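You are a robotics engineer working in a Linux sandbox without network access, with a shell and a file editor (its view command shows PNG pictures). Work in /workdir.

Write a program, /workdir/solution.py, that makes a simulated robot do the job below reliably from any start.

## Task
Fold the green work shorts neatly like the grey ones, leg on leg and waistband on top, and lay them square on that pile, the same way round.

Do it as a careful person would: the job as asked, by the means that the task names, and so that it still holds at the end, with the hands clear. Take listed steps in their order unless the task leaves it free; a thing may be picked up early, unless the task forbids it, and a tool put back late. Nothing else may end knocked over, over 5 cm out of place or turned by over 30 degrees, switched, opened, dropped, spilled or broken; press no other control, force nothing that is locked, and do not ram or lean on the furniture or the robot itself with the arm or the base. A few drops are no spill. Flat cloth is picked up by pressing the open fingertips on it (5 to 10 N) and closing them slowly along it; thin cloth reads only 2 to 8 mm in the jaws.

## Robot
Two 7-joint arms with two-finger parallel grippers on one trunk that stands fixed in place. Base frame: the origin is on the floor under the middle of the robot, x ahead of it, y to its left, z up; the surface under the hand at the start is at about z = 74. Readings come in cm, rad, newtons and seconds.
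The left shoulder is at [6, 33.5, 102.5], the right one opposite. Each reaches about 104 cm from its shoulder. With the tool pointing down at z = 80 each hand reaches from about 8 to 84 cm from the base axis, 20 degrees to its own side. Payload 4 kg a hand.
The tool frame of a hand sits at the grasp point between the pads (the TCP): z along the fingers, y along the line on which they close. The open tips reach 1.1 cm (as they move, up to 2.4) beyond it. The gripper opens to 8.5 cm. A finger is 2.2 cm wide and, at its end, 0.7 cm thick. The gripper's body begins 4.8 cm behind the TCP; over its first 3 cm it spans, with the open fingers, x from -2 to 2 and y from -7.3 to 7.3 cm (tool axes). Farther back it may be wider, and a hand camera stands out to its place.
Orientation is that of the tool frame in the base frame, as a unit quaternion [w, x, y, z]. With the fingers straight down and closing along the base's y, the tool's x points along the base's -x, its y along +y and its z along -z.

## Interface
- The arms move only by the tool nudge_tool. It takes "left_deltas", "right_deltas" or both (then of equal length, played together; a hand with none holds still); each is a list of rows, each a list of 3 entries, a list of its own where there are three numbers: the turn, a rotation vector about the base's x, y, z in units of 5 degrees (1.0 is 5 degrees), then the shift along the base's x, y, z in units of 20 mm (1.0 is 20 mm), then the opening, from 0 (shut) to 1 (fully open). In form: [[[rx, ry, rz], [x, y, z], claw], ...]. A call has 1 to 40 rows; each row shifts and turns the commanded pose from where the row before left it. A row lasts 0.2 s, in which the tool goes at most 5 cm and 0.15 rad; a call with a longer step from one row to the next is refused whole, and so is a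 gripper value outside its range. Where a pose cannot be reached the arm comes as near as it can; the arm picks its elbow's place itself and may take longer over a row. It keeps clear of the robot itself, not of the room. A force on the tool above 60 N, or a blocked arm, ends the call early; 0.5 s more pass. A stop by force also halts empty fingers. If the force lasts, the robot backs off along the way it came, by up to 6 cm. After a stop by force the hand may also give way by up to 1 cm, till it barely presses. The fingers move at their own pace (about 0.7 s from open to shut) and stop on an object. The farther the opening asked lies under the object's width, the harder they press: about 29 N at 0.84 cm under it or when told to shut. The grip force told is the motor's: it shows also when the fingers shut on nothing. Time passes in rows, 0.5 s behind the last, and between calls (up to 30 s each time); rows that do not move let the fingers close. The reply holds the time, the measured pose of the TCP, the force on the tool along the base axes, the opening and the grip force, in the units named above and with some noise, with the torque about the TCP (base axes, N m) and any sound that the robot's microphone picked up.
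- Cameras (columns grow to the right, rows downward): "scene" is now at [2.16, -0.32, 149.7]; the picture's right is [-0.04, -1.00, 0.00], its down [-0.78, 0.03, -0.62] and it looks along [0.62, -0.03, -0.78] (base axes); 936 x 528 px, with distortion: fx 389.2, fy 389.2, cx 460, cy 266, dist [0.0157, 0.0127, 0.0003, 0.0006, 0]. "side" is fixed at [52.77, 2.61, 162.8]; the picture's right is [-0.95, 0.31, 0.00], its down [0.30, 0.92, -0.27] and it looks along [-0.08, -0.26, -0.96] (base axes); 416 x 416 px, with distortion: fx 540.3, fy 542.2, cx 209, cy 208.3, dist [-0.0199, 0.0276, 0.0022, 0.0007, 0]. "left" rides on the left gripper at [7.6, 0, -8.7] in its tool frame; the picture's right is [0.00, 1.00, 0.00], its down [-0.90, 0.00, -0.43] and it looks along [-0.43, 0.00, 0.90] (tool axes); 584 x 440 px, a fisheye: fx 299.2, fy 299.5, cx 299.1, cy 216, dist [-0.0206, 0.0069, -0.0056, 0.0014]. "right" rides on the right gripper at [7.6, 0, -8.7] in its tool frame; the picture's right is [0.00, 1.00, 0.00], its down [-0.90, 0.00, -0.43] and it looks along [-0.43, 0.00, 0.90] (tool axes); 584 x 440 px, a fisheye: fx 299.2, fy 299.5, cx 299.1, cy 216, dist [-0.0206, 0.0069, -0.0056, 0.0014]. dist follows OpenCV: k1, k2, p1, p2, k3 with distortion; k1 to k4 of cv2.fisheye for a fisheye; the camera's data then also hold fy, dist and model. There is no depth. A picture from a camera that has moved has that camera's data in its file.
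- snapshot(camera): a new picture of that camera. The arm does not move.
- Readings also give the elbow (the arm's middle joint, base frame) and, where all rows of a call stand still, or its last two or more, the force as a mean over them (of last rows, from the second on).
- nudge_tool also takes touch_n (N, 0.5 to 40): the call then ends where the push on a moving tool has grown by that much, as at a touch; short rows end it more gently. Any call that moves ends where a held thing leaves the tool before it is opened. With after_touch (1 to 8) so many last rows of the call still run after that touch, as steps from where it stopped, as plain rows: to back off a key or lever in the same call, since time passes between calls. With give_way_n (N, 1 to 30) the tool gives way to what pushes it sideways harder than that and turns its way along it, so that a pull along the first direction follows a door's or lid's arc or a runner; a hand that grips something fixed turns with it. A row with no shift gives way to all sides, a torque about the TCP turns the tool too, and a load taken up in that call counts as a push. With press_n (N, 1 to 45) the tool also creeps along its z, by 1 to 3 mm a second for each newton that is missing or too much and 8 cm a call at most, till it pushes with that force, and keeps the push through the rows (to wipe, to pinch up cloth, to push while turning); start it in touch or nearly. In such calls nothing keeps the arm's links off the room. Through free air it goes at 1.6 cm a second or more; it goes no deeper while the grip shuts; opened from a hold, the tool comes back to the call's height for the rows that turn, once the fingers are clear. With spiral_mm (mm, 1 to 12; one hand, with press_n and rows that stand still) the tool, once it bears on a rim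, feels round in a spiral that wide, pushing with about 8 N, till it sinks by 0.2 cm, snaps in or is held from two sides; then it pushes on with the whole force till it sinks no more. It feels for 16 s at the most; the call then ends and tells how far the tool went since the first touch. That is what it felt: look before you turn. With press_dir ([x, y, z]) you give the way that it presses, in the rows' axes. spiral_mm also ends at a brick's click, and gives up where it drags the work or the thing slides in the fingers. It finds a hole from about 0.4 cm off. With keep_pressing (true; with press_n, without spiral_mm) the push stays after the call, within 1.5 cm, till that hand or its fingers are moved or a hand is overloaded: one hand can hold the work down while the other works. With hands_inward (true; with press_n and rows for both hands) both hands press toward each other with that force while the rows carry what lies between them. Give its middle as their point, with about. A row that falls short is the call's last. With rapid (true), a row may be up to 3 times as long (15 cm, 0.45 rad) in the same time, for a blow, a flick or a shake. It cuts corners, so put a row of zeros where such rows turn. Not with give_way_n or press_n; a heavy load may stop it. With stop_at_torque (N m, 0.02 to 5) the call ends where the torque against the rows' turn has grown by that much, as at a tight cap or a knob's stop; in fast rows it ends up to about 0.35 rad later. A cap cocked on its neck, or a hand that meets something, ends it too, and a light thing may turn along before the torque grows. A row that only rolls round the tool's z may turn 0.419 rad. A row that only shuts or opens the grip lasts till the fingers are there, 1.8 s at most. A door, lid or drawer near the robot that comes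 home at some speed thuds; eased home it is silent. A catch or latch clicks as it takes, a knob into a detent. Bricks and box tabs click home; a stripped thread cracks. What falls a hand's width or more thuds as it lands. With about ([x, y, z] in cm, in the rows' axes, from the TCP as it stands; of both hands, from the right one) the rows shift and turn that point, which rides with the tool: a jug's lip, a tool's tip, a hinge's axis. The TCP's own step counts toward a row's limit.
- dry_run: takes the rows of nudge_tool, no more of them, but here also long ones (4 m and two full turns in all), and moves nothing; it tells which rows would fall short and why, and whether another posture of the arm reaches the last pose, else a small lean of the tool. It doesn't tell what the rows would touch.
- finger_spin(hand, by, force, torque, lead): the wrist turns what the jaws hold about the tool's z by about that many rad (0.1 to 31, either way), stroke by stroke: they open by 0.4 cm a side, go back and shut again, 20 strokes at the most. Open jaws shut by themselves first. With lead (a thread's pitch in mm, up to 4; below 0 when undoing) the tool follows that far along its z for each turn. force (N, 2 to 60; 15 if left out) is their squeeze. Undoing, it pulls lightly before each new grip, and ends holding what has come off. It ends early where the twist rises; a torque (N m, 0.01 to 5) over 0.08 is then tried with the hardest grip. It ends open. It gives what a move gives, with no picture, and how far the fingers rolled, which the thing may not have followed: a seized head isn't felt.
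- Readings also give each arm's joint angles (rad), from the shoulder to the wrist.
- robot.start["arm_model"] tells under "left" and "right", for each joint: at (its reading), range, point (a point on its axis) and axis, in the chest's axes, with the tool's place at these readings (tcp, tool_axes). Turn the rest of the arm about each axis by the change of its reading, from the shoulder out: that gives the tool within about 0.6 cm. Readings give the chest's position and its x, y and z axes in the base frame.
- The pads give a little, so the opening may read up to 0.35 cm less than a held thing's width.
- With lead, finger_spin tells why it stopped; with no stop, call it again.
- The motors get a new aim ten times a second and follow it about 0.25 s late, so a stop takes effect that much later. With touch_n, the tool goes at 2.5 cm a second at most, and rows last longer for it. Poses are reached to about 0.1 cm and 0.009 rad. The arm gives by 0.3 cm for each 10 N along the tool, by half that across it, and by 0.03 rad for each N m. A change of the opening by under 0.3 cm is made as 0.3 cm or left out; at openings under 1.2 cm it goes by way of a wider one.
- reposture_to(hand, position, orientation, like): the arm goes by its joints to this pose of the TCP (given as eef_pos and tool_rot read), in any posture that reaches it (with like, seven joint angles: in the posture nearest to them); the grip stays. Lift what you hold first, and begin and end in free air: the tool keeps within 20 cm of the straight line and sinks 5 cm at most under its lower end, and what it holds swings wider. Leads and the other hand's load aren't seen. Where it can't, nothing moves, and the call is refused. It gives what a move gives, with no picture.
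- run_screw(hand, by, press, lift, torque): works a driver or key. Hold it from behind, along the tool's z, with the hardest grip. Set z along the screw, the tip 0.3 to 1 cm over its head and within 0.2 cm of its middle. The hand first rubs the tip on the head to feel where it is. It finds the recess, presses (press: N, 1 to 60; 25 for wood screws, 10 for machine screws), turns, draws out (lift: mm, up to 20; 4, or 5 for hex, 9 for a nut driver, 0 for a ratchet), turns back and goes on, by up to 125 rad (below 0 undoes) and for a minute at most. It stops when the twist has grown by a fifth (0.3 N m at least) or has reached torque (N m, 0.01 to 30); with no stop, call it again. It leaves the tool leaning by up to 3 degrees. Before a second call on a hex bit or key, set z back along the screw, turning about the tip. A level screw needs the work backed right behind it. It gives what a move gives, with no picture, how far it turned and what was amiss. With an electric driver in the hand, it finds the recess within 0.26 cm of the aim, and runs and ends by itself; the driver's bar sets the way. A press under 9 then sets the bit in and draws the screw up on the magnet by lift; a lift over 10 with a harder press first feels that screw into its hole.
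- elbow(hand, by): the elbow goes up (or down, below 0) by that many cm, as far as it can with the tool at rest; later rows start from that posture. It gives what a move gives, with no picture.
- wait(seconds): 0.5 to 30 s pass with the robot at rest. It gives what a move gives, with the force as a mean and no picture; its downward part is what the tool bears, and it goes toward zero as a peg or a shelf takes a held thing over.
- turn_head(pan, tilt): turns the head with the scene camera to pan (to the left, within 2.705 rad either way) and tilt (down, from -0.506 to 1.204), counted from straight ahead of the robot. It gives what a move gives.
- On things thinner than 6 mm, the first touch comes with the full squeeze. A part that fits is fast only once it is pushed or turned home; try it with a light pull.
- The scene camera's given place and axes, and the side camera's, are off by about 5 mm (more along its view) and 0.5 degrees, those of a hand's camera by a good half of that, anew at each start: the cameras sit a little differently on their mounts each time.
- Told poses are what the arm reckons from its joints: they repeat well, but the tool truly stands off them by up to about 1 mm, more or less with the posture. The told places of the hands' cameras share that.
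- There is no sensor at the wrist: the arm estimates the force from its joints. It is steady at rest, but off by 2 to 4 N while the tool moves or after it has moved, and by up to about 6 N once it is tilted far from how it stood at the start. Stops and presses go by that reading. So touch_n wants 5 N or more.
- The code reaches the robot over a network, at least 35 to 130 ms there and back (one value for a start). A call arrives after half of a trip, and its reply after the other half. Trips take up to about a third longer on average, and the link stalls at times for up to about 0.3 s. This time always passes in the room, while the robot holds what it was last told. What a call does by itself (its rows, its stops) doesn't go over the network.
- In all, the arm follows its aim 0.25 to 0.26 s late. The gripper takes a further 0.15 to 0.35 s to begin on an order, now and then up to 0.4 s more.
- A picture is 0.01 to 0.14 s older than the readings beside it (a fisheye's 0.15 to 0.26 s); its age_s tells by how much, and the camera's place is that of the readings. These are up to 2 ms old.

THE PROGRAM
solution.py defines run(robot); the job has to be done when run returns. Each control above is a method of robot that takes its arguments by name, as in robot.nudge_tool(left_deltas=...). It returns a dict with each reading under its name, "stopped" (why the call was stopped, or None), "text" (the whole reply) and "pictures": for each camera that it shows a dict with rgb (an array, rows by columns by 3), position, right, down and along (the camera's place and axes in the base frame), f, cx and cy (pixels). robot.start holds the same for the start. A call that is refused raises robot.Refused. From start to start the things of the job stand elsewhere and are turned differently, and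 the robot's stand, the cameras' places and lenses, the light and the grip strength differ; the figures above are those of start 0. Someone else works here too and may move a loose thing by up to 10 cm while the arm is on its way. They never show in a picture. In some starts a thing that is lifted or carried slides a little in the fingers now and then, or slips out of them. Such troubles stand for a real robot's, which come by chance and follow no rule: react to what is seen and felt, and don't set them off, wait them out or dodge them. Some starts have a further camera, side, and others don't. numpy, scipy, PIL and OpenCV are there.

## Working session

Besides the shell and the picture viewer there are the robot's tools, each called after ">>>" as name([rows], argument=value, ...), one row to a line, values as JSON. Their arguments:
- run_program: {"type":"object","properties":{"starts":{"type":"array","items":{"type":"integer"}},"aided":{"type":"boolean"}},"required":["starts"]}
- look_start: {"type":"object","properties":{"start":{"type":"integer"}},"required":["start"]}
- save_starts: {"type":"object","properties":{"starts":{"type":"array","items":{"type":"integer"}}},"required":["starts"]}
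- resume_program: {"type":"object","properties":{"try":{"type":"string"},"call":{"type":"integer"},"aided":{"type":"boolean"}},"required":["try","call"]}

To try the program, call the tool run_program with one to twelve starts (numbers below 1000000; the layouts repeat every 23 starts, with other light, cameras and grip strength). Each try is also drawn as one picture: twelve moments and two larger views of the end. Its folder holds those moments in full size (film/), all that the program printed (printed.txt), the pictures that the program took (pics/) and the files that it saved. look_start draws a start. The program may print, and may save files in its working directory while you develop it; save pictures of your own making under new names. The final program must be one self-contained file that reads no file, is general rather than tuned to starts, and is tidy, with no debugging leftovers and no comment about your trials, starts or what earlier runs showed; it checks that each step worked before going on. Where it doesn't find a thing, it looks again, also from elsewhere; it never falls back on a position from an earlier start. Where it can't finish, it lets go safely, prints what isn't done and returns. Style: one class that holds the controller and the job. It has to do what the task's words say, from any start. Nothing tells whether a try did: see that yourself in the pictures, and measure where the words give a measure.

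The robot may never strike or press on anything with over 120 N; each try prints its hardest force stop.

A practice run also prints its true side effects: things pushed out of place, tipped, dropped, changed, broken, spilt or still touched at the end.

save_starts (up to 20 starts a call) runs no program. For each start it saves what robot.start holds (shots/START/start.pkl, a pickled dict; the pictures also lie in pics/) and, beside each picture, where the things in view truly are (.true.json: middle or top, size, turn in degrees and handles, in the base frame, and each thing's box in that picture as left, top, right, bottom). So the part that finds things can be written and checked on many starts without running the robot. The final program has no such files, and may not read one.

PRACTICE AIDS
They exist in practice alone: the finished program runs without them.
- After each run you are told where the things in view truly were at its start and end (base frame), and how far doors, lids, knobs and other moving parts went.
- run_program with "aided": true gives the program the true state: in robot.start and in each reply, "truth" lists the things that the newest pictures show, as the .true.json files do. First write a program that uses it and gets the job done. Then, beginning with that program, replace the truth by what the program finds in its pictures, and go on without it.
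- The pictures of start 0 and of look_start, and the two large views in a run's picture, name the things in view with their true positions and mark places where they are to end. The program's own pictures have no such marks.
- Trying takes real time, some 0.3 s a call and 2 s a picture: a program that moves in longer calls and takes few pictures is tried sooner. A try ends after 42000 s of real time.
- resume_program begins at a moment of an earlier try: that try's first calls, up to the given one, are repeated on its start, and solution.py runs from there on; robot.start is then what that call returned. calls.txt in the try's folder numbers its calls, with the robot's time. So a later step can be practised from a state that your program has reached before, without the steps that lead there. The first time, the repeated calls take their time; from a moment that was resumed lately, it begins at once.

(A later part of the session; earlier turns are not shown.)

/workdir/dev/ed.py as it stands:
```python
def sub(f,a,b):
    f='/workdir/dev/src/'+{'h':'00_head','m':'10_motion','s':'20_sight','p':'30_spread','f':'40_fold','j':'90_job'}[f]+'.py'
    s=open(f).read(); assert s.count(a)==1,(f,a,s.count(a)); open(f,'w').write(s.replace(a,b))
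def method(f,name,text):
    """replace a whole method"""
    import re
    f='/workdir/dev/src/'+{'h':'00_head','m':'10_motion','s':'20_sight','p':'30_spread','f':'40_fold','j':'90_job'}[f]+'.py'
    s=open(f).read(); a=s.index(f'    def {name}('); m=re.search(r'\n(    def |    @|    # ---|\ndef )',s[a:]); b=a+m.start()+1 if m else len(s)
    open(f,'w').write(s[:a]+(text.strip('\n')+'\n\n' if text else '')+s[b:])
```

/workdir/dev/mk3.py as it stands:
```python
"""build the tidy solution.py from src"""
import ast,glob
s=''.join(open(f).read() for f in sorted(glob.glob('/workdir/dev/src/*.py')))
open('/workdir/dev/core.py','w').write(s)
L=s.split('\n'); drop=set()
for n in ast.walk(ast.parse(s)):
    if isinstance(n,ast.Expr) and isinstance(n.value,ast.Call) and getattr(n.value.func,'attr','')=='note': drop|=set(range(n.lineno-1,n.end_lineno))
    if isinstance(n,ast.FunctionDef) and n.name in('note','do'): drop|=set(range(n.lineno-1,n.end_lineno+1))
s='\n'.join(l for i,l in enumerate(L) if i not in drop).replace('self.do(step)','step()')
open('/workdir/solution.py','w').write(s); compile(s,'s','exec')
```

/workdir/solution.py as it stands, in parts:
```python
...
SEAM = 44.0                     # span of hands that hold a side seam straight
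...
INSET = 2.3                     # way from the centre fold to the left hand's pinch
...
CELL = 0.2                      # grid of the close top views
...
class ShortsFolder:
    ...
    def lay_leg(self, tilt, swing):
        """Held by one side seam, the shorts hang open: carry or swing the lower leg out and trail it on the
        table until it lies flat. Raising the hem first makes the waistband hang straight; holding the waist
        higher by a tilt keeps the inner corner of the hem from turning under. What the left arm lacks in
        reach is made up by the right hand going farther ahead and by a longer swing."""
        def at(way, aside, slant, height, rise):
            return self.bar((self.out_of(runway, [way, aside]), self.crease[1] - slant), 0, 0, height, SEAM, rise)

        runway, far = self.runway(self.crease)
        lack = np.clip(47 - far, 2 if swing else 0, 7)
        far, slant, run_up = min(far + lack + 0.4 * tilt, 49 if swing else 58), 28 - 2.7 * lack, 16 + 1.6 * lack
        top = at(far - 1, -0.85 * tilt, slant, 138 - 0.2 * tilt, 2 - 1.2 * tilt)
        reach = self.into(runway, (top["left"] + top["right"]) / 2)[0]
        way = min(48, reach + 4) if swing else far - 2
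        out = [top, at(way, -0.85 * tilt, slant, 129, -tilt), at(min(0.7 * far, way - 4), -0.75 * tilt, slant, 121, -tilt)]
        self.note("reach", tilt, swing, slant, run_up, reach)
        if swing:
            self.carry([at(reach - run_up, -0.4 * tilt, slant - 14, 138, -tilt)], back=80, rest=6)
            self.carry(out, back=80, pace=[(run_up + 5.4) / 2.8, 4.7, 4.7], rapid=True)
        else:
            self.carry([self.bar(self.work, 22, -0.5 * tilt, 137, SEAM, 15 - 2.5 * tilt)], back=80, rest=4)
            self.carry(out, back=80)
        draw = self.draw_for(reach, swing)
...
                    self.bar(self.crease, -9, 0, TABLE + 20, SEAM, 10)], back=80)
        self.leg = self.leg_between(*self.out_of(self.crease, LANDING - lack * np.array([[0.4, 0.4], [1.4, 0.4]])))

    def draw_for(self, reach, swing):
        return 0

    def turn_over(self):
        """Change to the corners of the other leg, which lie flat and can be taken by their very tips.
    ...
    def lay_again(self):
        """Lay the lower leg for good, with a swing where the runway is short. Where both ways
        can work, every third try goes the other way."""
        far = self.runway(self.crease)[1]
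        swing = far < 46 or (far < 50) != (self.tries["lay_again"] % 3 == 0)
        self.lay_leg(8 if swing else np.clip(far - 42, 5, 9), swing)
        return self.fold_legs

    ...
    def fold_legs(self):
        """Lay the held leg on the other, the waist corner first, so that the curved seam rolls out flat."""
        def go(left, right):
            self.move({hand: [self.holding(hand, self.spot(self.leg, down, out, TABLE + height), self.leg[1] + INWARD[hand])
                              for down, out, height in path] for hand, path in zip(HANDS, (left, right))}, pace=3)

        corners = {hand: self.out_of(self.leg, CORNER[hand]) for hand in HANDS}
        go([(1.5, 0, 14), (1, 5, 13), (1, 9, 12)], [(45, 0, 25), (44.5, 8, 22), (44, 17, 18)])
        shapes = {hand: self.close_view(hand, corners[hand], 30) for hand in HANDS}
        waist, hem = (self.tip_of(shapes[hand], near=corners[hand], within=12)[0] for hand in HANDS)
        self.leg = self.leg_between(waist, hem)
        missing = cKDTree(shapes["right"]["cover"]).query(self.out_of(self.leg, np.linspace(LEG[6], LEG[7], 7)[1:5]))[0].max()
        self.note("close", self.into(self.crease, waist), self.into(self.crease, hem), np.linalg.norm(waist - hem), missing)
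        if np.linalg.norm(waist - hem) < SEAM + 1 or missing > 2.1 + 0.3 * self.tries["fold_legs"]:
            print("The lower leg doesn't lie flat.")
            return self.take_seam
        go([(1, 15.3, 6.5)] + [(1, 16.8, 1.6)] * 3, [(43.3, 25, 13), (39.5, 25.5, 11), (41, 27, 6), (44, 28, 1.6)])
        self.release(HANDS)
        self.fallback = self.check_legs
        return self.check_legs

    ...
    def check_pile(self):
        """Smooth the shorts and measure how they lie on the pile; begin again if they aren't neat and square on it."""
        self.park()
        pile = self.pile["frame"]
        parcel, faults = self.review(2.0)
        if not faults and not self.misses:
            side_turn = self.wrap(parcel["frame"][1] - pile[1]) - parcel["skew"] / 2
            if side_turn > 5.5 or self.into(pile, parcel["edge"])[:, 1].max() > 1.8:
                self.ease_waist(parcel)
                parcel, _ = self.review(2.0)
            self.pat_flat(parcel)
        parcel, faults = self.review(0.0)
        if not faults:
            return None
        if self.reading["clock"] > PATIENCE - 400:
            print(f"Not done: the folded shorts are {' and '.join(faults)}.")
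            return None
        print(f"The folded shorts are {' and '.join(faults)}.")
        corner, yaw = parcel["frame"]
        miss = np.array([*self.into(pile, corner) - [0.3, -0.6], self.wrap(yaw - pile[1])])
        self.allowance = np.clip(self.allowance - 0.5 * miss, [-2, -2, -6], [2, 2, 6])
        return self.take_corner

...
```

View /workdir/out/a.png

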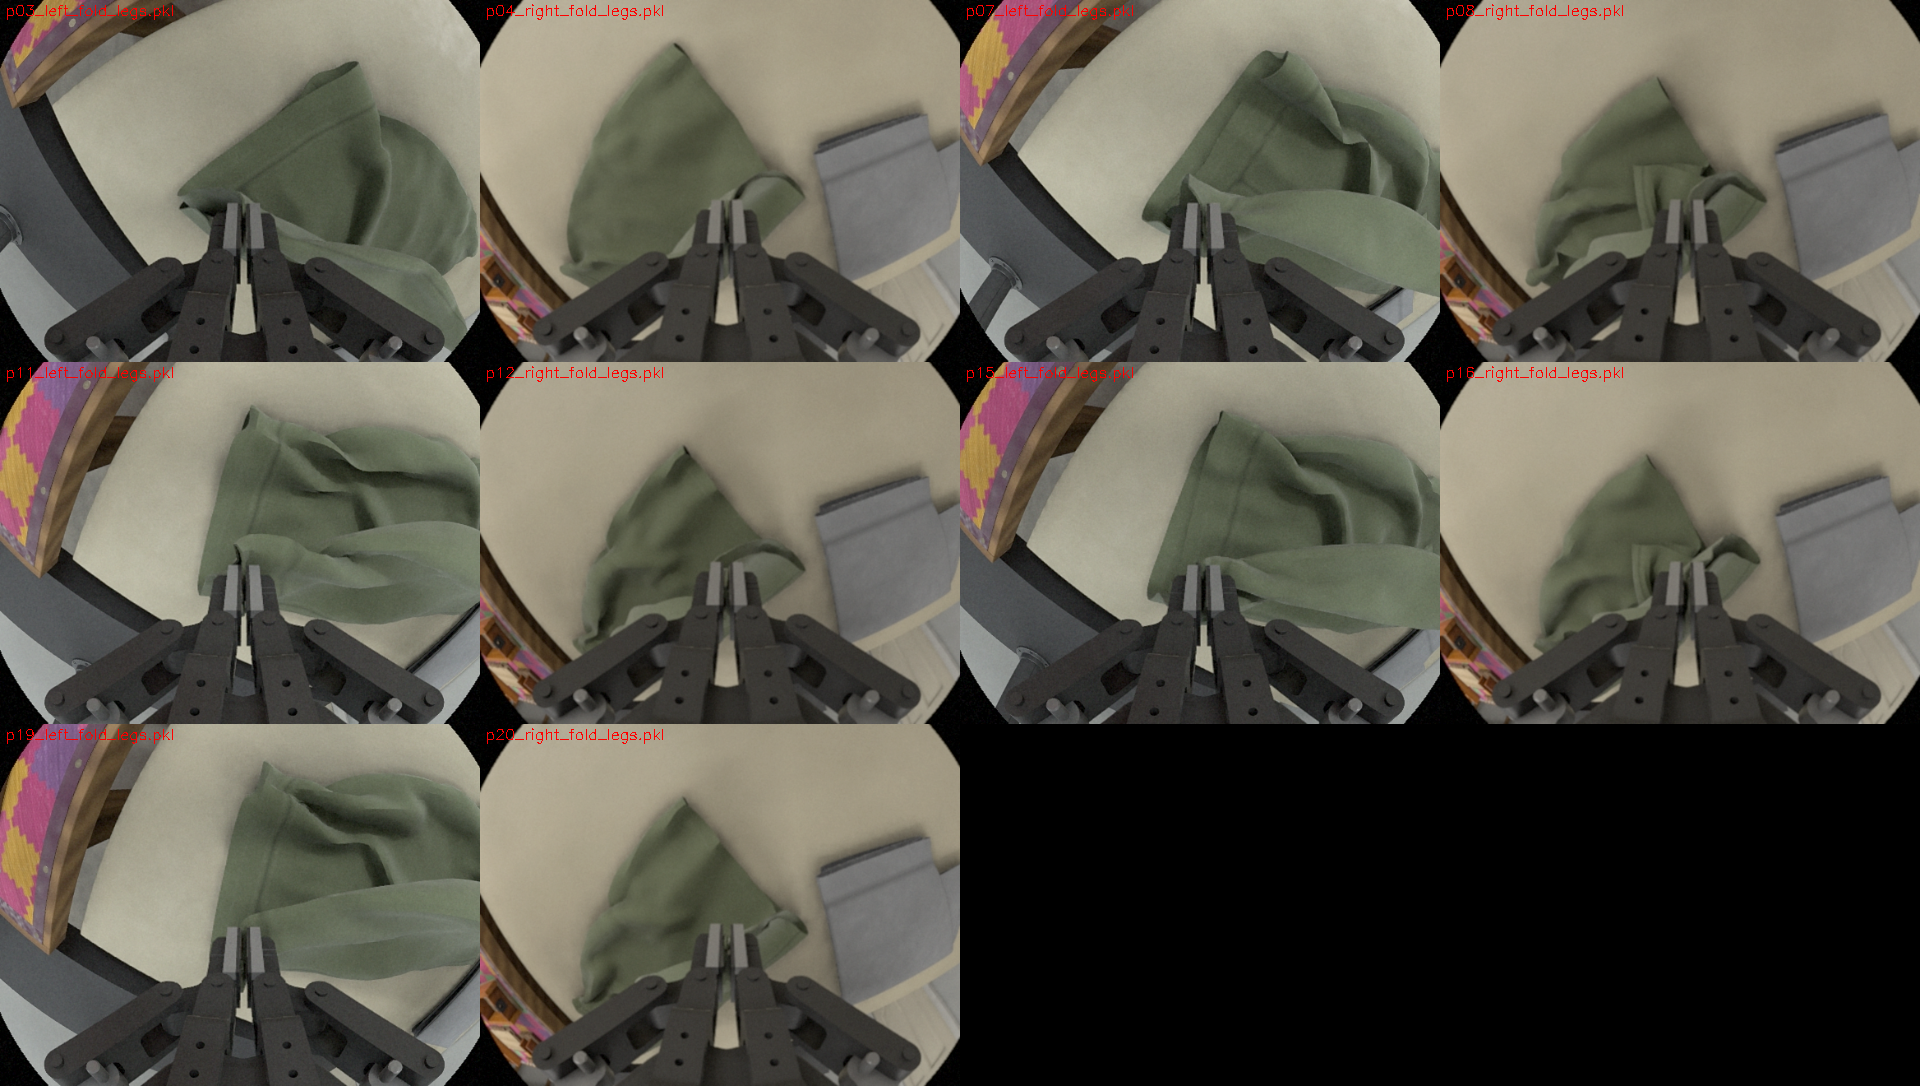

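```bash
cd /workdir/dev; cat > z.py <<'E'
from ed import *
sub('f','''        draw = self.draw_for(reach, swing)
''','''        draw = 0 if swing else np.clip(46 - reach, 0, 0.8 * tilt)
''')
sub('f','''    def draw_for(self, reach, swing):
        return 0

''','')
sub('f','''reach is made up by the right hand going farther ahead and by a longer swing."""''','''reach is made up by the right hand going farther ahead, and by a longer swing or a draw to the left."""''')
sub('f','(far < 50) != ','(far < 48) != ')
sub('f','''        if np.linalg.norm(waist - hem) < SEAM + 1 or missing > 2.1 + 0.3 * self.tries["fold_legs"]:
''','''        slack = 0.25 * min(self.tries["fold_legs"] - 1, 4)
        if np.linalg.norm(waist - hem) < SEAM + 1 - slack or missing > 2.4 + slack:
''')
sub('f','PATIENCE - 400','PATIENCE - 600')
sub('h','PATIENCE = 1200.0','PATIENCE = 1800.0')
E
python z.py && python mk3.py; cd ..; awk 'length>130{print FNR": "$0}' solution.py; grep -nE "note|self\.do\(|open\(|pickle|truth|draw_for" solution.py; diff dev/final_v1.py solution.py; python dev/mock.py 2>&1 | cut -c1-160; cp solution.py dev/final_v2.py
```

```text
32c32
< PATIENCE = 1200.0               # seconds after which the job is given up
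---
> PATIENCE = 1800.0               # seconds after which the job is given up
69c69
<         self.tries = collections.Counter()      # how often each step has been begun
---
>         self.tries = collections.Counter()      # how often each step has been begun lately
721c721
<         self.fallback = self.take_corner
---
>         self.fallback, self.tries["take_lowest"] = self.take_corner, 0
765c765
<         if self.tries["take_lowest"] % 6 == 0 or self.misses > 1:
---
>         if self.tries["take_lowest"] > 7 or self.misses > 1:
766a767
>         self.tries["take_apex"] = self.tries["take_waist"] = 0
824c825
<         if self.tries["take_apex"] % 3 == 0:
---
>         if self.tries["take_apex"] > 2:
832c833
<         if self.tries["take_waist"] % 3 == 0:
---
>         if self.tries["take_waist"] > 2:
863c864
<         reach is made up by the right hand going farther ahead and by a longer swing."""
---
>         reach is made up by the right hand going farther ahead, and by a longer swing or a draw to the left."""
880c881,882
<         self.carry([at(18, 2 - 0.4 * tilt, 0.64 * slant, 106, 4 - 0.5 * tilt),
---
>         draw = 0 if swing else np.clip(46 - reach, 0, 0.8 * tilt)
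>         self.carry([at(18, 2 - 0.4 * tilt + draw, 0.64 * slant, 106, 4 - 0.5 * tilt),
887a890
>         self.tries["take_lowest"] = 0
912c915
<         swing = far < 46 or (far < 50) != (self.tries["lay_again"] % 3 == 0)
---
>         swing = far < 46 or (far < 48) != (self.tries["lay_again"] % 3 == 0)
933c936,937
<         if np.linalg.norm(waist - hem) < SEAM + 1 or missing > 2.1 + 0.3 * self.tries["fold_legs"]:
---
>         slack = 0.25 * min(self.tries["fold_legs"] - 1, 4)
>         if np.linalg.norm(waist - hem) < SEAM + 1 - slack or missing > 2.4 + slack:
947c951,952
<         misfit = abs(np.hstack([depths[0] - 0.5, *depths[1:]])).max()       # the thick waistband looks longer
---
>         depths = np.hstack([depths[0] - 0.5, *depths[1:]])              # the thick waistband looks longer
>         misfit = abs(depths - depths.mean().clip(-0.7, 0.7)).max()      # the camera's error changes the overall size
1015c1020
<                 left = ends["left"] + self.allowance[:2] + [0.1 * pull, pull] + way * self.unit(slant)
---
>                 left = ends["left"] + self.allowance[:2] + [0.17 * pull, pull] + way * self.unit(slant)
1097c1102,1103
<             if self.wrap(parcel["frame"][1] - pile[1]) - parcel["skew"] / 2 > 5.5:
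---
>             side_turn = self.wrap(parcel["frame"][1] - pile[1]) - parcel["skew"] / 2
>             if side_turn > 5.5 or self.into(pile, parcel["edge"])[:, 1].max() > 1.8:
1104c1110
<         if self.reading["clock"] > PATIENCE - 400:
---
>         if self.reading["clock"] > PATIENCE - 600:
0 t=159 check_pile [4, 25, 40] [0, 5, 0]
1 t=159 check_pile [4, 25, 40] [0, 5, 0] take_middle.gap=15
2 t=162 check_pile [4, 25, 40] [0, 5, 12] take_middle.gap=13 lay_on_pile.gap=14
3 t=158 check_pile [4, 25, 40] [0, 5, 0] lay_on_pile.gap=15
4 t=159 check_pile [4, 25, 40] [0, 5, 0]
5 t=162 check_pile [1, 55, 30] [0, -4, 0] lay_on_pile.gap=12
6 t=157 check_pile [4, 25, 40] [0, 5, 0]
7 t=159 check_pile [4, 25, 40] [0, 5, 0]
8 t=165 check_pile [4, 25, 40] [6, 5, 34] take_middle.gap=15 lay_on_pile.gap=15 lay_on_pile.l.bend=9
9 t=160 check_pile [4, 25, 40] [0, 5, 0] lay_on_pile.gap=15
10 t=161 check_pile [4, 25, 40] [0, 5, 14]
11 t=158 check_pile [4, 25, 40] [0, 5, 0] lay_on_pile.gap=15
12 t=159 check_pile [4, 25, 40] [0, 5, 0] lay_on_pile.gap=14
13 t=159 check_pile [4, 25, 40] [0, 5, 0]
14 t=159 check_pile [4, 25, 40] [0, 5, 0] turn_over.r.steep=90 take_seam.r.steep=88 take_middle.gap=14 lay_on_pile.gap=15
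15 t=157 check_pile [4, 25, 40] [0, 5, 0]
16 t=158 check_pile [4, 25, 40] [0, 5, 0] stretch.l.steep=90 lay_again.r.wall=13
17 t=156 check_pile [4, 25, 40] [0, 5, 0]
18 t=159 check_pile [-2, 45, 40] [0, 2, 0] stretch.l.steep=91 take_middle.l.steep=91 take_middle.gap=14 lay_on_pile.gap=14
19 t=160 check_pile [4, 25, 40] [0, 5, 26] take_middle.gap=13 lay_on_pile.gap=15
20 t=159 check_pile [4, 25, 40] [0, 5, 18] take_middle.gap=13 lay_on_pile.gap=14
21 t=159 check_pile [4, 25, 40] [0, 5, 18] lay_again.r.steep=89 take_middle.gap=14 lay_on_pile.gap=15
22 t=160 check_pile [4, 25, 40] [0, 5, 24] survey.r.steep=103 take_middle.gap=13 lay_on_pile.gap=15
```

```bash
cd /workdir; ls; ls dev; cmp solution.py dev/final_v2.py && echo same; wc -l solution.py; grep -n "PATIENCE" solution.py; nproc; uptime
```

```text
__pycache__
dev
out
pics
runs
shots
solution.py
start0
a.py
arms.py
cnt
cnt_e17
cnt_e18
cnt_e21
col.py
core.py
crop.py
e1.py
e10.py
e11.py
e12.py
e13.py
e14.py
e15.py
e16.py
e17.py
e18.py
e19.py
e2.py
e20.py
e21.py
e22.py
e23.py
e3.py
e4.py
e5.py
e6.py
e7.py
e8.py
e9.py
ed.py
fin.py
fin2.py
final_v1.py
final_v2.py
fn.sh
frames.py
full.py
geo.py
grips.py
lg.sh
lib.py
mk.sh
mk2.sh
mk3.py
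mock.py
mock_shapes.py
mockx.py
mont.py
off.py
pat.py
pile.py
pk.py
press.py
raw.py
seq.py
seq2.py
sh2.py
sheet.py
sil.py
src
src_v1
src_v10
src_v2
src_v3
src_v4
src_v5
src_v6
src_v7
src_v8
src_v9
t_box.py
t_cls.py
t_col.py
t_cr.py
t_des.py
t_ear.py
t_fin.py
t_flat.py
t_gap.py
t_lay.py
t_len.py
t_low.py
t_mid.py
t_mid2.py
t_mid3.py
t_off.py
t_opt.py
t_pile.py
t_sp.py
t_survey.py
t_tab.py
t_trk.py
t_var.py
tables.pkl
top.py
tt.py
v.sh
wrap.py
x1.py
x2.py
x3.py
x4.py
x5.py
x6.py
x7.py
x_des.py
x_draw.py
x_ins.py
x_lay.py
x_lay2.py
x_mid.py
x_one.py
x_pat.py
z.py
same
1157 solution.py
32:PATIENCE = 1800.0               # seconds after which the job is given up
1110:        if self.reading["clock"] > PATIENCE - 600:
1140:        while step and self.reading["clock"] < PATIENCE and self.misses < 8:
2
 09:11:56 up 1 day, 12:26,  0 users,  load average: 0.02, 0.03, 0.00
```

```bash
cd /workdir; sed -n 1,400p solution.py
```

```text
"""Fold the green shorts like the grey ones and lay them square on their pile.

Lengths are in cm and angles in degrees, in the robot's base frame unless a name says otherwise.
"""
import collections
import contextlib
import itertools

import cv2
import numpy as np
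from scipy.ndimage import map_coordinates
from scipy.optimize import least_squares
from scipy.spatial import cKDTree
from scipy.spatial.transform import Rotation

HANDS = ("left", "right")
OTHER = {"left": "right", "right": "left"}
SIDE = {"left": 1, "right": -1}
SHOULDER = {"left": np.array([6.0, 33.5, 102.5]), "right": np.array([6.0, -33.5, 102.5])}
UPPER_ARM, FOREARM = 42.0, 31.4
ARM = 72.7                      # longest way from shoulder to wrist that is used
WRIST_TO_TIP = 33.35            # wrist centre to the shut fingertips
TCP_TO_TIP = 2.4
JAW = 8.5                       # widest opening
TABLE = 74.0                    # height of the table top
PILE = 77.2                     # height of the top of the pile
TRANSIT = 88.0                  # fingertips at this height pass over everything on the tables
SEAM = 44.0                     # span of hands that hold a side seam straight
DIAGONAL = 65.0                 # the most that the shorts hang down from one hand
WIDE = 8.0                      # opening from which a pinch gathers both legs
INSET = 2.3                     # way from the centre fold to the left hand's pinch
PATIENCE = 1800.0               # seconds after which the job is given up
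CELL = 0.2                      # grid of the close top views
VIEW_CELL = 0.5                 # grid of the views of the whole table and of hanging cloth

# One leg of the shorts as (way down from the waist, way out from the centre seam).
LEG = np.array([[0, 0], [0, 18.3], [4, 18.6], [14, 23.6], [26, 27.6], [34, 28.8], [45.5, 29.6], [45.5, 5], [30, 0]])
CORNER = {"left": LEG[1], "right": LEG[6]}      # the ends of the side seam, by the hand that takes them
INWARD = {"left": -45, "right": -135}           # the way from there into the cloth, from the way down the leg
LANDING = np.array([[15, 23], [29, -21]])       # where the lower leg's corners come to lie, from the crease


class ShortsFolder:
    """Controller and job.

    A pose is [x, y, z, heading, lean x, lean y]: the place of the shut fingertips, the direction
    in which the hand's camera stands out (the jaws close across it) and the way the fingers lean.
    A frame is (origin, yaw). A shape is the top view of a piece of cloth (see shape_of).
    """

    def __init__(self, robot):
        self.robot = robot
        self.reading = robot.start
        self.heading = {hand: self.away(hand, self.reading[hand + "_eef_pos"])
                        - side * np.degrees(self.reading[hand + "_joint angles"][6]) for hand, side in SIDE.items()}
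        self.opening = {hand: JAW for hand in HANDS}
        self.held = {}              # direction of the cloth in each hand's jaws from its heading; newest grip last
        self.table = None           # frame at the table's near left corner
        self.table_width = None
        self.pile = None            # measures of the pile (see measure_parcel)
        self.work = None            # frame on the free part of the table, square to it
        self.crease = None          # frame at the middle of the line on which leg is to be folded onto leg
        self.leg = None             # frame at the middle of the waist, with the first axis down the legs
        self.allowance = np.zeros(3)        # ahead, aside and yaw by which to aim off the pile, after a miss
        self.drop = 0.0             # how far the shorts last hung down between the hands
        self.gaze = None
        self.fallback = self.take_corner    # the step to go back to after a setback with empty hands
        self.misses = 0             # setbacks since the last good grip
        self.tries = collections.Counter()      # how often each step has been begun lately

    # ---------------------------------------------------------------- geometry

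    @staticmethod
    def unit(angle):
        return np.array([np.cos(np.radians(angle)), np.sin(np.radians(angle))])

    @staticmethod
    def bearing(vector):
        return float(np.degrees(np.arctan2(vector[1], vector[0])))

    @staticmethod
    def wrap(angle, about=0.0):
        return (angle - about + 180) % 360 - 180 + about

    def out_of(self, frame, points):
        """Base coordinates of points given in a frame."""
        origin, yaw = frame
        return origin + np.asarray(points, float) @ np.array([self.unit(yaw), self.unit(yaw + 90)])

    def into(self, frame, points):
        """A frame's coordinates of points given in the base frame."""
        origin, yaw = frame
        return (np.asarray(points, float)[..., :2] - origin) @ np.array([self.unit(yaw), self.unit(yaw + 90)]).T

    def spot(self, frame, ahead, aside, height):
        return np.array([*self.out_of(frame, [ahead, aside]), height])

    # ------------------------------------------------------------------ motion

    @staticmethod
    def tilt_of(pose):
        return Rotation.from_rotvec(np.radians([pose[5], -pose[4], 0]))

    def turn_of(self, pose):
        return self.tilt_of(pose) * Rotation.from_euler("xz", [180, pose[3]], degrees=True)

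    def axis_of(self, pose):
        return self.tilt_of(pose).apply([0, 0, -1])

    def pose_now(self, hand):
        w, x, y, z = self.reading[hand + "_tool_rot"]
        turn = Rotation.from_quat([x, y, z, w])
        axis = turn.apply([0, 0, 1])
        lean = np.degrees(np.arccos(np.clip(-axis[2], -1, 1))) * self.unit(self.bearing(axis))
        pose = np.array([*(self.reading[hand + "_eef_pos"] + TCP_TO_TIP * axis), 0, *lean])
        pose[3] = self.wrap(self.bearing((self.tilt_of(pose).inv() * turn).apply([1, 0, 0])), self.heading[hand])
        return pose

    def away(self, hand, point):
        """Direction from a hand's shoulder to a point."""
        return self.bearing(np.asarray(point)[:2] - SHOULDER[hand][:2])

    @staticmethod
    def strain(hand, point, axes):
        """How awkward it is for an arm to have its fingertips at a point, for each direction of the fingers."""
        wrists = np.asarray(point) - WRIST_TO_TIP * axes - SHOULDER[hand]
        span = np.linalg.norm(wrists, axis=1)
        at_wrist, at_shoulder = (np.arccos(np.clip((span ** 2 + near ** 2 - far ** 2) / (2 * span * near), -1, 1))
                                 for near, far in ((FOREARM, UPPER_ARM), (UPPER_ARM, FOREARM)))
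        bend = np.degrees(np.arccos(np.clip((axes * wrists).sum(1) / span, -1, 1)) - at_wrist)
        steep = np.degrees(np.arcsin(wrists[:, 2] / span) + at_shoulder) - 78       # the elbow would flip over the shoulder
        cost = 4 * steep.clip(0) + 8 * (span - ARM + 1.9).clip(0) + 2 * (15 - bend).clip(0)
        return np.where((span > ARM) | (span < 27) | (bend > 83) | (bend < 6), np.inf, cost)

    def least_lean(self, hand, point, direction, preferred=0.0):
        """The lean toward a direction, nearest to the preferred one, that reaches a point; or None."""
        leans = np.arange(-60.0, 100.0)
        axes = np.column_stack([np.outer(np.sin(np.radians(leans)), self.unit(direction)), -np.cos(np.radians(leans))])
        cost = abs(leans - preferred) + self.strain(hand, point, axes)
        return leans[cost.argmin()] if cost.min() < np.inf else None

    def in_reach(self, hand, point, most=85.0):
        lean = self.least_lean(hand, point, self.away(hand, point))
        return lean is not None and lean <= most

    def pose_at(self, hand, point, heading, preferred=0.0):
        """The most upright pose in reach at a point."""
        direction = self.away(hand, point)
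        lean = self.least_lean(hand, point, direction, preferred)
        if lean is None:
            raise RuntimeError(f"the {hand} hand cannot reach {np.round(point).tolist()}")
        return np.array([*point, heading, *(lean * self.unit(direction))])

    def pose_on(self, hand, point, heading, give=90.0, preferred=0.0, reverse=0.0):
        """A pose with both fingertips level at a point, near a heading or (at a cost) its reverse: as
        far points need a lean, and that only goes across the jaws, the heading may give way."""
        direction, options = self.away(hand, point), []
        for change, flip in itertools.product(np.arange(-give, give + 1, 5.0), (0, 1)):
            turned = self.wrap(heading + change + 180 * flip, direction)
            lean = self.least_lean(hand, point, turned, preferred) if abs(turned - direction) < 110 else None
            if lean is not None and -35 <= lean <= 58:
                pose = np.array([*point, turned, *(lean * self.unit(turned))])
                pose[2] += 1.1 * abs(np.sin(np.radians(lean)))
                if self.clear_of_room(pose):
                    cost = abs(lean - preferred) + 0.7 * abs(change) + 0.02 * abs(turned - direction) + reverse * flip
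                    options.append((cost, pose))
        if not options:
            raise RuntimeError(f"the {hand} hand cannot get at {np.round(point).tolist()}")
        return min(options, key=lambda option: option[0])[1]

    def skeleton(self, hand, pose):
        """Points along the middle of an arm with its elbow up, and how far its wrist is bent down or aside."""
        shoulder, axis = SHOULDER[hand], self.axis_of(pose)
        wrist = pose[:3] - WRIST_TO_TIP * axis
        span = np.linalg.norm(wrist - shoulder)
        pitch = (np.arcsin((wrist[2] - shoulder[2]) / span)
                 + np.arccos(min(1, (span ** 2 + UPPER_ARM ** 2 - FOREARM ** 2) / (2 * span * UPPER_ARM))))
        elbow = shoulder + UPPER_ARM * np.array([*np.cos(pitch) * self.unit(self.away(hand, wrist)), np.sin(pitch)])
        forearm = (wrist - elbow) / FOREARM
        bent_up = axis[2] > forearm[2] and abs(self.wrap(self.bearing(axis) - self.bearing(forearm))) < 25
        return (np.vstack([np.linspace(a, b, 12) for a, b in ((shoulder, elbow), (elbow, wrist), (wrist, pose[:3]))]),
                np.degrees(np.arccos(min(1, axis @ forearm))) * (-1 if bent_up else 1))

    @staticmethod
    def gap(arm, other):
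        return np.linalg.norm(arm[:, None] - other, axis=2).min()

    def roomiest(self, options):
        """Of poses for each hand, given as (cost, pose), the pair that best keeps the arms apart
        and the wrists bent: a straight wrist makes the elbow swing."""
        def cost(pair):
            (left_cost, left_arm, _), (right_cost, right_arm, _) = pair
            return left_cost + right_cost + 40 * max(0, 15.5 - self.gap(left_arm, right_arm))

        rated = [[(own + 0.5 * np.linalg.norm(pose[4:]) + 5 * max(0, 34 - bend), arm, pose)
                  for own, pose in options[hand] for arm, bend in [self.skeleton(hand, pose)]] for hand in HANDS]
        return {hand: pose for hand, (*_, pose) in zip(HANDS, min(itertools.product(*rated), key=cost))}

    def clear_of_room(self, pose):
        """Whether the hand stays off the wall on the right and off the higher, crowded table on the left."""
        body = [[x, y, z] for x, half, depths in ((2, 7.3, (-7, -10)), (-2, 7.3, (-7, -10)), (10, 4.5, (-10, -13)),
                                                 (-4.5, 4.5, (-12, -20)), (0, 5, (0,)))
                for y in (-half, half) for z in depths]
        points = pose[:3] + self.turn_of(pose).apply(body)
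        aside = self.into(self.table, points)[:, 1]
        return bool(((aside < 0) | (points[:, 2] > TRANSIT - 1)).all() and aside.min() > -self.table_width)

    def nudge(self, rows, **options):
        try:
            self.reading = self.robot.nudge_tool(**{hand + "_deltas": part for hand, part in rows.items()}, **options)
        except self.robot.Refused as refusal:
            raise RuntimeError(f"a move was refused: {refusal}") from None
        for hand in rows:
            self.heading[hand] = self.pose_now(hand)[3]

    def move(self, paths, pace=4.7, rest=0, **options):
        """Take hands through poses, in step with each other, at most so many cm a row."""
        paths = {hand: np.atleast_2d(path) for hand, path in paths.items()}
        tracks = {hand: [self.pose_now(hand)] for hand in paths}
        for index, stride in enumerate(np.broadcast_to(pace, len(next(iter(paths.values()))))):
            count = 1
            for hand, path in paths.items():
                change = path[index] - tracks[hand][-1]
                lean = np.linalg.norm(change[4:])
                turn = np.radians(np.hypot(abs(change[3]) + 0.5 * lean, lean))
                shift = np.linalg.norm(change[:3]) + TCP_TO_TIP * np.radians(lean)
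                count = max(count, shift / stride, turn / (0.42 if "rapid" in options else 0.14))
            for hand, path in paths.items():
                between = np.linspace(tracks[hand][-1], path[index], int(np.ceil(count)) + 1)[1:]
                tracks[hand] += [self.drawn_in(hand, pose) for pose in between]
        tracks = {hand: track + track[-1:] * rest for hand, track in tracks.items()}
        done, stops, length = 0, 0, len(next(iter(tracks.values()))) - 1
        while done < length:
            last = length if length - done <= 40 else done + 20
            self.heading.update({hand: track[last][3] for hand, track in tracks.items()})
            self.nudge({hand: self.rows_of(hand, track[done:last + 1]) for hand, track in tracks.items()}, **options)
            self.check_hold()
            misses = np.max([np.linalg.norm(np.array(track)[done:last + 1, :3] - self.pose_now(hand)[:3], axis=1)
                             for hand, track in tracks.items()], axis=0)
            if self.reading["stopped"] and "touch_n" in options:
                return
            reached = last if misses[-1] < 1.5 else done + int(misses.argmin())
            stops += bool(self.reading["stopped"])
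            hit = self.reading["stopped"] and "arm was blocked;" not in self.reading["stopped"]     # not just a lagging joint
            if hit or stops > 1 or reached == done or misses.min() > 5:
                raise RuntimeError(f"a move fell {misses[-1]:.0f} cm short ({self.reading['stopped']})")
            done = reached
            if done < last:
                length += 1
                for hand, track in tracks.items():
                    self.heading[hand] = track[done][3]
                    track[done:done + 1] = np.linspace(self.pose_now(hand), track[done + 1], 3)[:2]

    def drawn_in(self, hand, pose):
        """A pose on the way, moved toward the shoulder if it is out of reach."""
        wrist = pose[:3] - WRIST_TO_TIP * self.axis_of(pose) - SHOULDER[hand]
        return pose - np.r_[wrist * max(0, 1 - ARM / np.linalg.norm(wrist)), 0, 0, 0]

    def rows_of(self, hand, track):
        turns = [self.turn_of(pose) for pose in track]
        places = [pose[:3] - TCP_TO_TIP * self.axis_of(pose) for pose in track]
        return [[(np.degrees((turns[i + 1] * turns[i].inv()).as_rotvec()) / 5).tolist(),
                 ((places[i + 1] - places[i]) / 2).tolist(), self.opening[hand] / JAW] for i in range(len(track) - 1)]

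    def stay(self, hands, rows=1, **options):
        """Rows without motion, in which the jaws go to their opening or the hands press."""
        self.nudge({hand: [[[0, 0, 0], [0, 0, 0], self.opening[hand] / JAW]] * rows for hand in hands}, **options)

    def check_hold(self):
        empty = [hand for hand in self.held if self.reading[hand + "_finger_gap"] < 0.09]
        for hand in empty:
            del self.held[hand]
        if empty:
            raise RuntimeError(f"the {empty[0]} hand has no cloth")

    @staticmethod
    def raised(pose, by):
        return pose + np.array([0, 0, by, 0, 0, 0])

    def travel(self, goals):
        """Take empty hands to poses, rising first where they are low."""
        paths = {}
        for hand, goal in goals.items():
            now = self.pose_now(hand)
            far = np.linalg.norm(goal[:2] - now[:2]) > 12
            paths[hand] = [self.raised(now, max(0, (TRANSIT if far else min(goal[2], TRANSIT)) - now[2])), goal]
        self.move(paths)

    def release(self, hands, opening=5.0):
        self.opening.update({hand: opening for hand in hands})
        for hand in hands:
            self.held.pop(hand, None)
        self.stay(hands)

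    def lift(self, by):
        self.move({hand: self.raised(self.pose_now(hand), by) for hand in self.held})

    def park(self):
        """Put the empty hands beside the place of work, out of the head camera's way."""
        points = {hand: self.spot(self.work, 2, 43 * SIDE[hand], 100) for hand in HANDS if hand not in self.held}
        goals = {hand: self.pose_at(hand, point, self.away(hand, point)) for hand, point in points.items()
                 if np.linalg.norm(self.pose_now(hand)[:3] - point) > 3}
        if goals:
            self.travel(goals)
            self.untwist(goals)

    def untwist(self, hands, inward=1.7):
        """Bring arms whose elbow has gone over the shoulder, or too far in or out, back to the plain posture."""
        for hand in hands:
            joints, place = self.reading[hand + "_joint angles"], self.reading[hand + "_eef_pos"]
            if joints[1] < 0 or not -1.7 < joints[2] < inward or abs(joints[4]) > 1.7:
                away = self.away(hand, place)
                first, last = -SIDE[hand] * np.radians([away, self.heading[hand] - away])
                with contextlib.suppress(self.robot.Refused):
                    self.reading = self.robot.reposture_to(
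                        hand=hand, position=place, orientation=self.reading[hand + "_tool_rot"],
                        like=[float(first), 0.3, 0.0, 1.7, 0.0, 1.2, float(last)])

    def look(self, name):
        """A camera's picture and data, with a mask of where its own fingers don't block its view."""
        camera = dict(self.robot.snapshot(camera=name)["pictures"][name])
        camera["clear"] = np.ones(camera["rgb"].shape[:2], np.uint8)
        if name in HANDS:
            pose, inner = self.pose_now(name), self.reading[name + "_finger_gap"] / 2 - 0.3
            for spans in (((-1.3, 1.3), (inner, inner + 2.2), (0.2, -4)), ((-1.3, 1.3), (-inner, -inner - 2.2), (0.2, -4)),
                          ((-2, 2), (inner, 7.5), (-4, -7)), ((-2, 2), (-inner, -7.5), (-4, -7)), ((-2, 2), (-8, 8), (-6.5, -9))):
                corners = pose[:3] + self.turn_of(pose).apply(list(itertools.product(*spans)))
                cv2.fillConvexPoly(camera["clear"], cv2.convexHull(np.int32(self.project(camera, corners))), 0)
        return camera

    def turn_head(self, point):
        if self.gaze is None or np.linalg.norm(self.gaze - point) > 8:
            self.gaze = np.array(point)
            self.reading = self.robot.turn_head(pan=float(np.radians(self.bearing(point))),
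                                                tilt=float(min(1.2, np.arctan2(149 - point[2], np.hypot(*point[:2])))))

    def overview(self, height=TABLE + 0.6):
        """The shorts as the head camera sees them."""
        for ahead, aside in ((20, -5), (25, -35), (45, 10)):
            middle = self.spot(self.work, ahead, aside, TABLE)
            self.turn_head(middle)
            shape = self.shape_of(self.look("scene"), "green", middle, 65, height)
            if shape and shape["area"] > 100:
                return shape
        raise RuntimeError("the shorts are not in sight")

    def viewpoint(self, hand, point, heading, distance):
        """The most upright pose from which the hand's camera has a point in plain view."""
        options = []
        for lean in range(-45, 70, 3):
            pose = np.array([0, 0, 0, heading, *(lean * self.unit(self.away(hand, point)))])
            pose[:3] = point - self.turn_of(pose).apply([7.6 - 0.17 * distance, 0, distance - 11.1])
            strain = self.strain(hand, pose[:3], self.axis_of(pose)[None])[0] if self.clear_of_room(pose) else np.inf
            options.append((abs(lean - 6) + strain, pose))
        cost, pose = min(options, key=lambda option: option[0])
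        if cost == np.inf:
            raise RuntimeError(f"the {hand} hand cannot look at {np.round(point).tolist()}")
        return pose

    def inspect(self, hand, colour, point, height, heading=None, radius=34):
        """A piece of cloth as a hand's camera sees it from above."""
        self.travel({hand: self.viewpoint(hand, [*point, height], self.away(hand, point) if heading is None else heading, 37)})
        shape = self.shape_of(self.look(hand), colour, point, radius, height)
        if shape is None and colour == "green":
            raise RuntimeError("the shorts are not where they were")
        return shape

    # ------------------------------------------------------------------- grips

    @staticmethod
    def shortening(opening):
        """How much shorter the fingers are at an opening than when shut."""
        return TCP_TO_TIP + 3.28 - np.sqrt(5.72 ** 2 - (opening / 2 - 0.55) ** 2)

    def ground(self, point):
        """Height of what the fingers would land on at a point."""
        ahead, aside = self.into(self.pile["frame"], point)
        return PILE if -3 < ahead < self.pile["length"] + 3 and -3 < -aside < self.pile["width"] + 3 else TABLE

    def touch_pose(self, hand, point, heading, opening, height, **limits):
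        """The pose in which open fingertips are at a height over the ground at a point."""
        pose = self.pose_on(hand, [*point, self.ground(point) + height], heading, **limits)
        pose[2] += self.shortening(opening) * self.axis_of(pose)[2]
        return pose

    def hover_over(self, pose):
        return self.raised(pose + np.r_[-10 * self.axis_of(pose), 0, 0, 0], 4)

    def shut_on_cloth(self, poses, press=7.0):
        """Press open fingertips down and close them along the cloth."""
        self.move(poses, pace=4)
        self.stay(poses, 3 if max(pose[2] for pose in poses.values()) < PILE else 12, press_n=press, press_dir=[0, 0, -1])
        self.opening.update({hand: 0.0 for hand in poses})
        for _ in range(2):
            self.stay(poses, press_n=press, press_dir=[0, 0, -1])
            if not self.reading["stopped"]:
                break

    def pinch_tips(self, tips, opening=5.0, inside=1.6, **limits):
        """Take tips of the cloth, given for each hand as (point, way inward), after a close look."""
```

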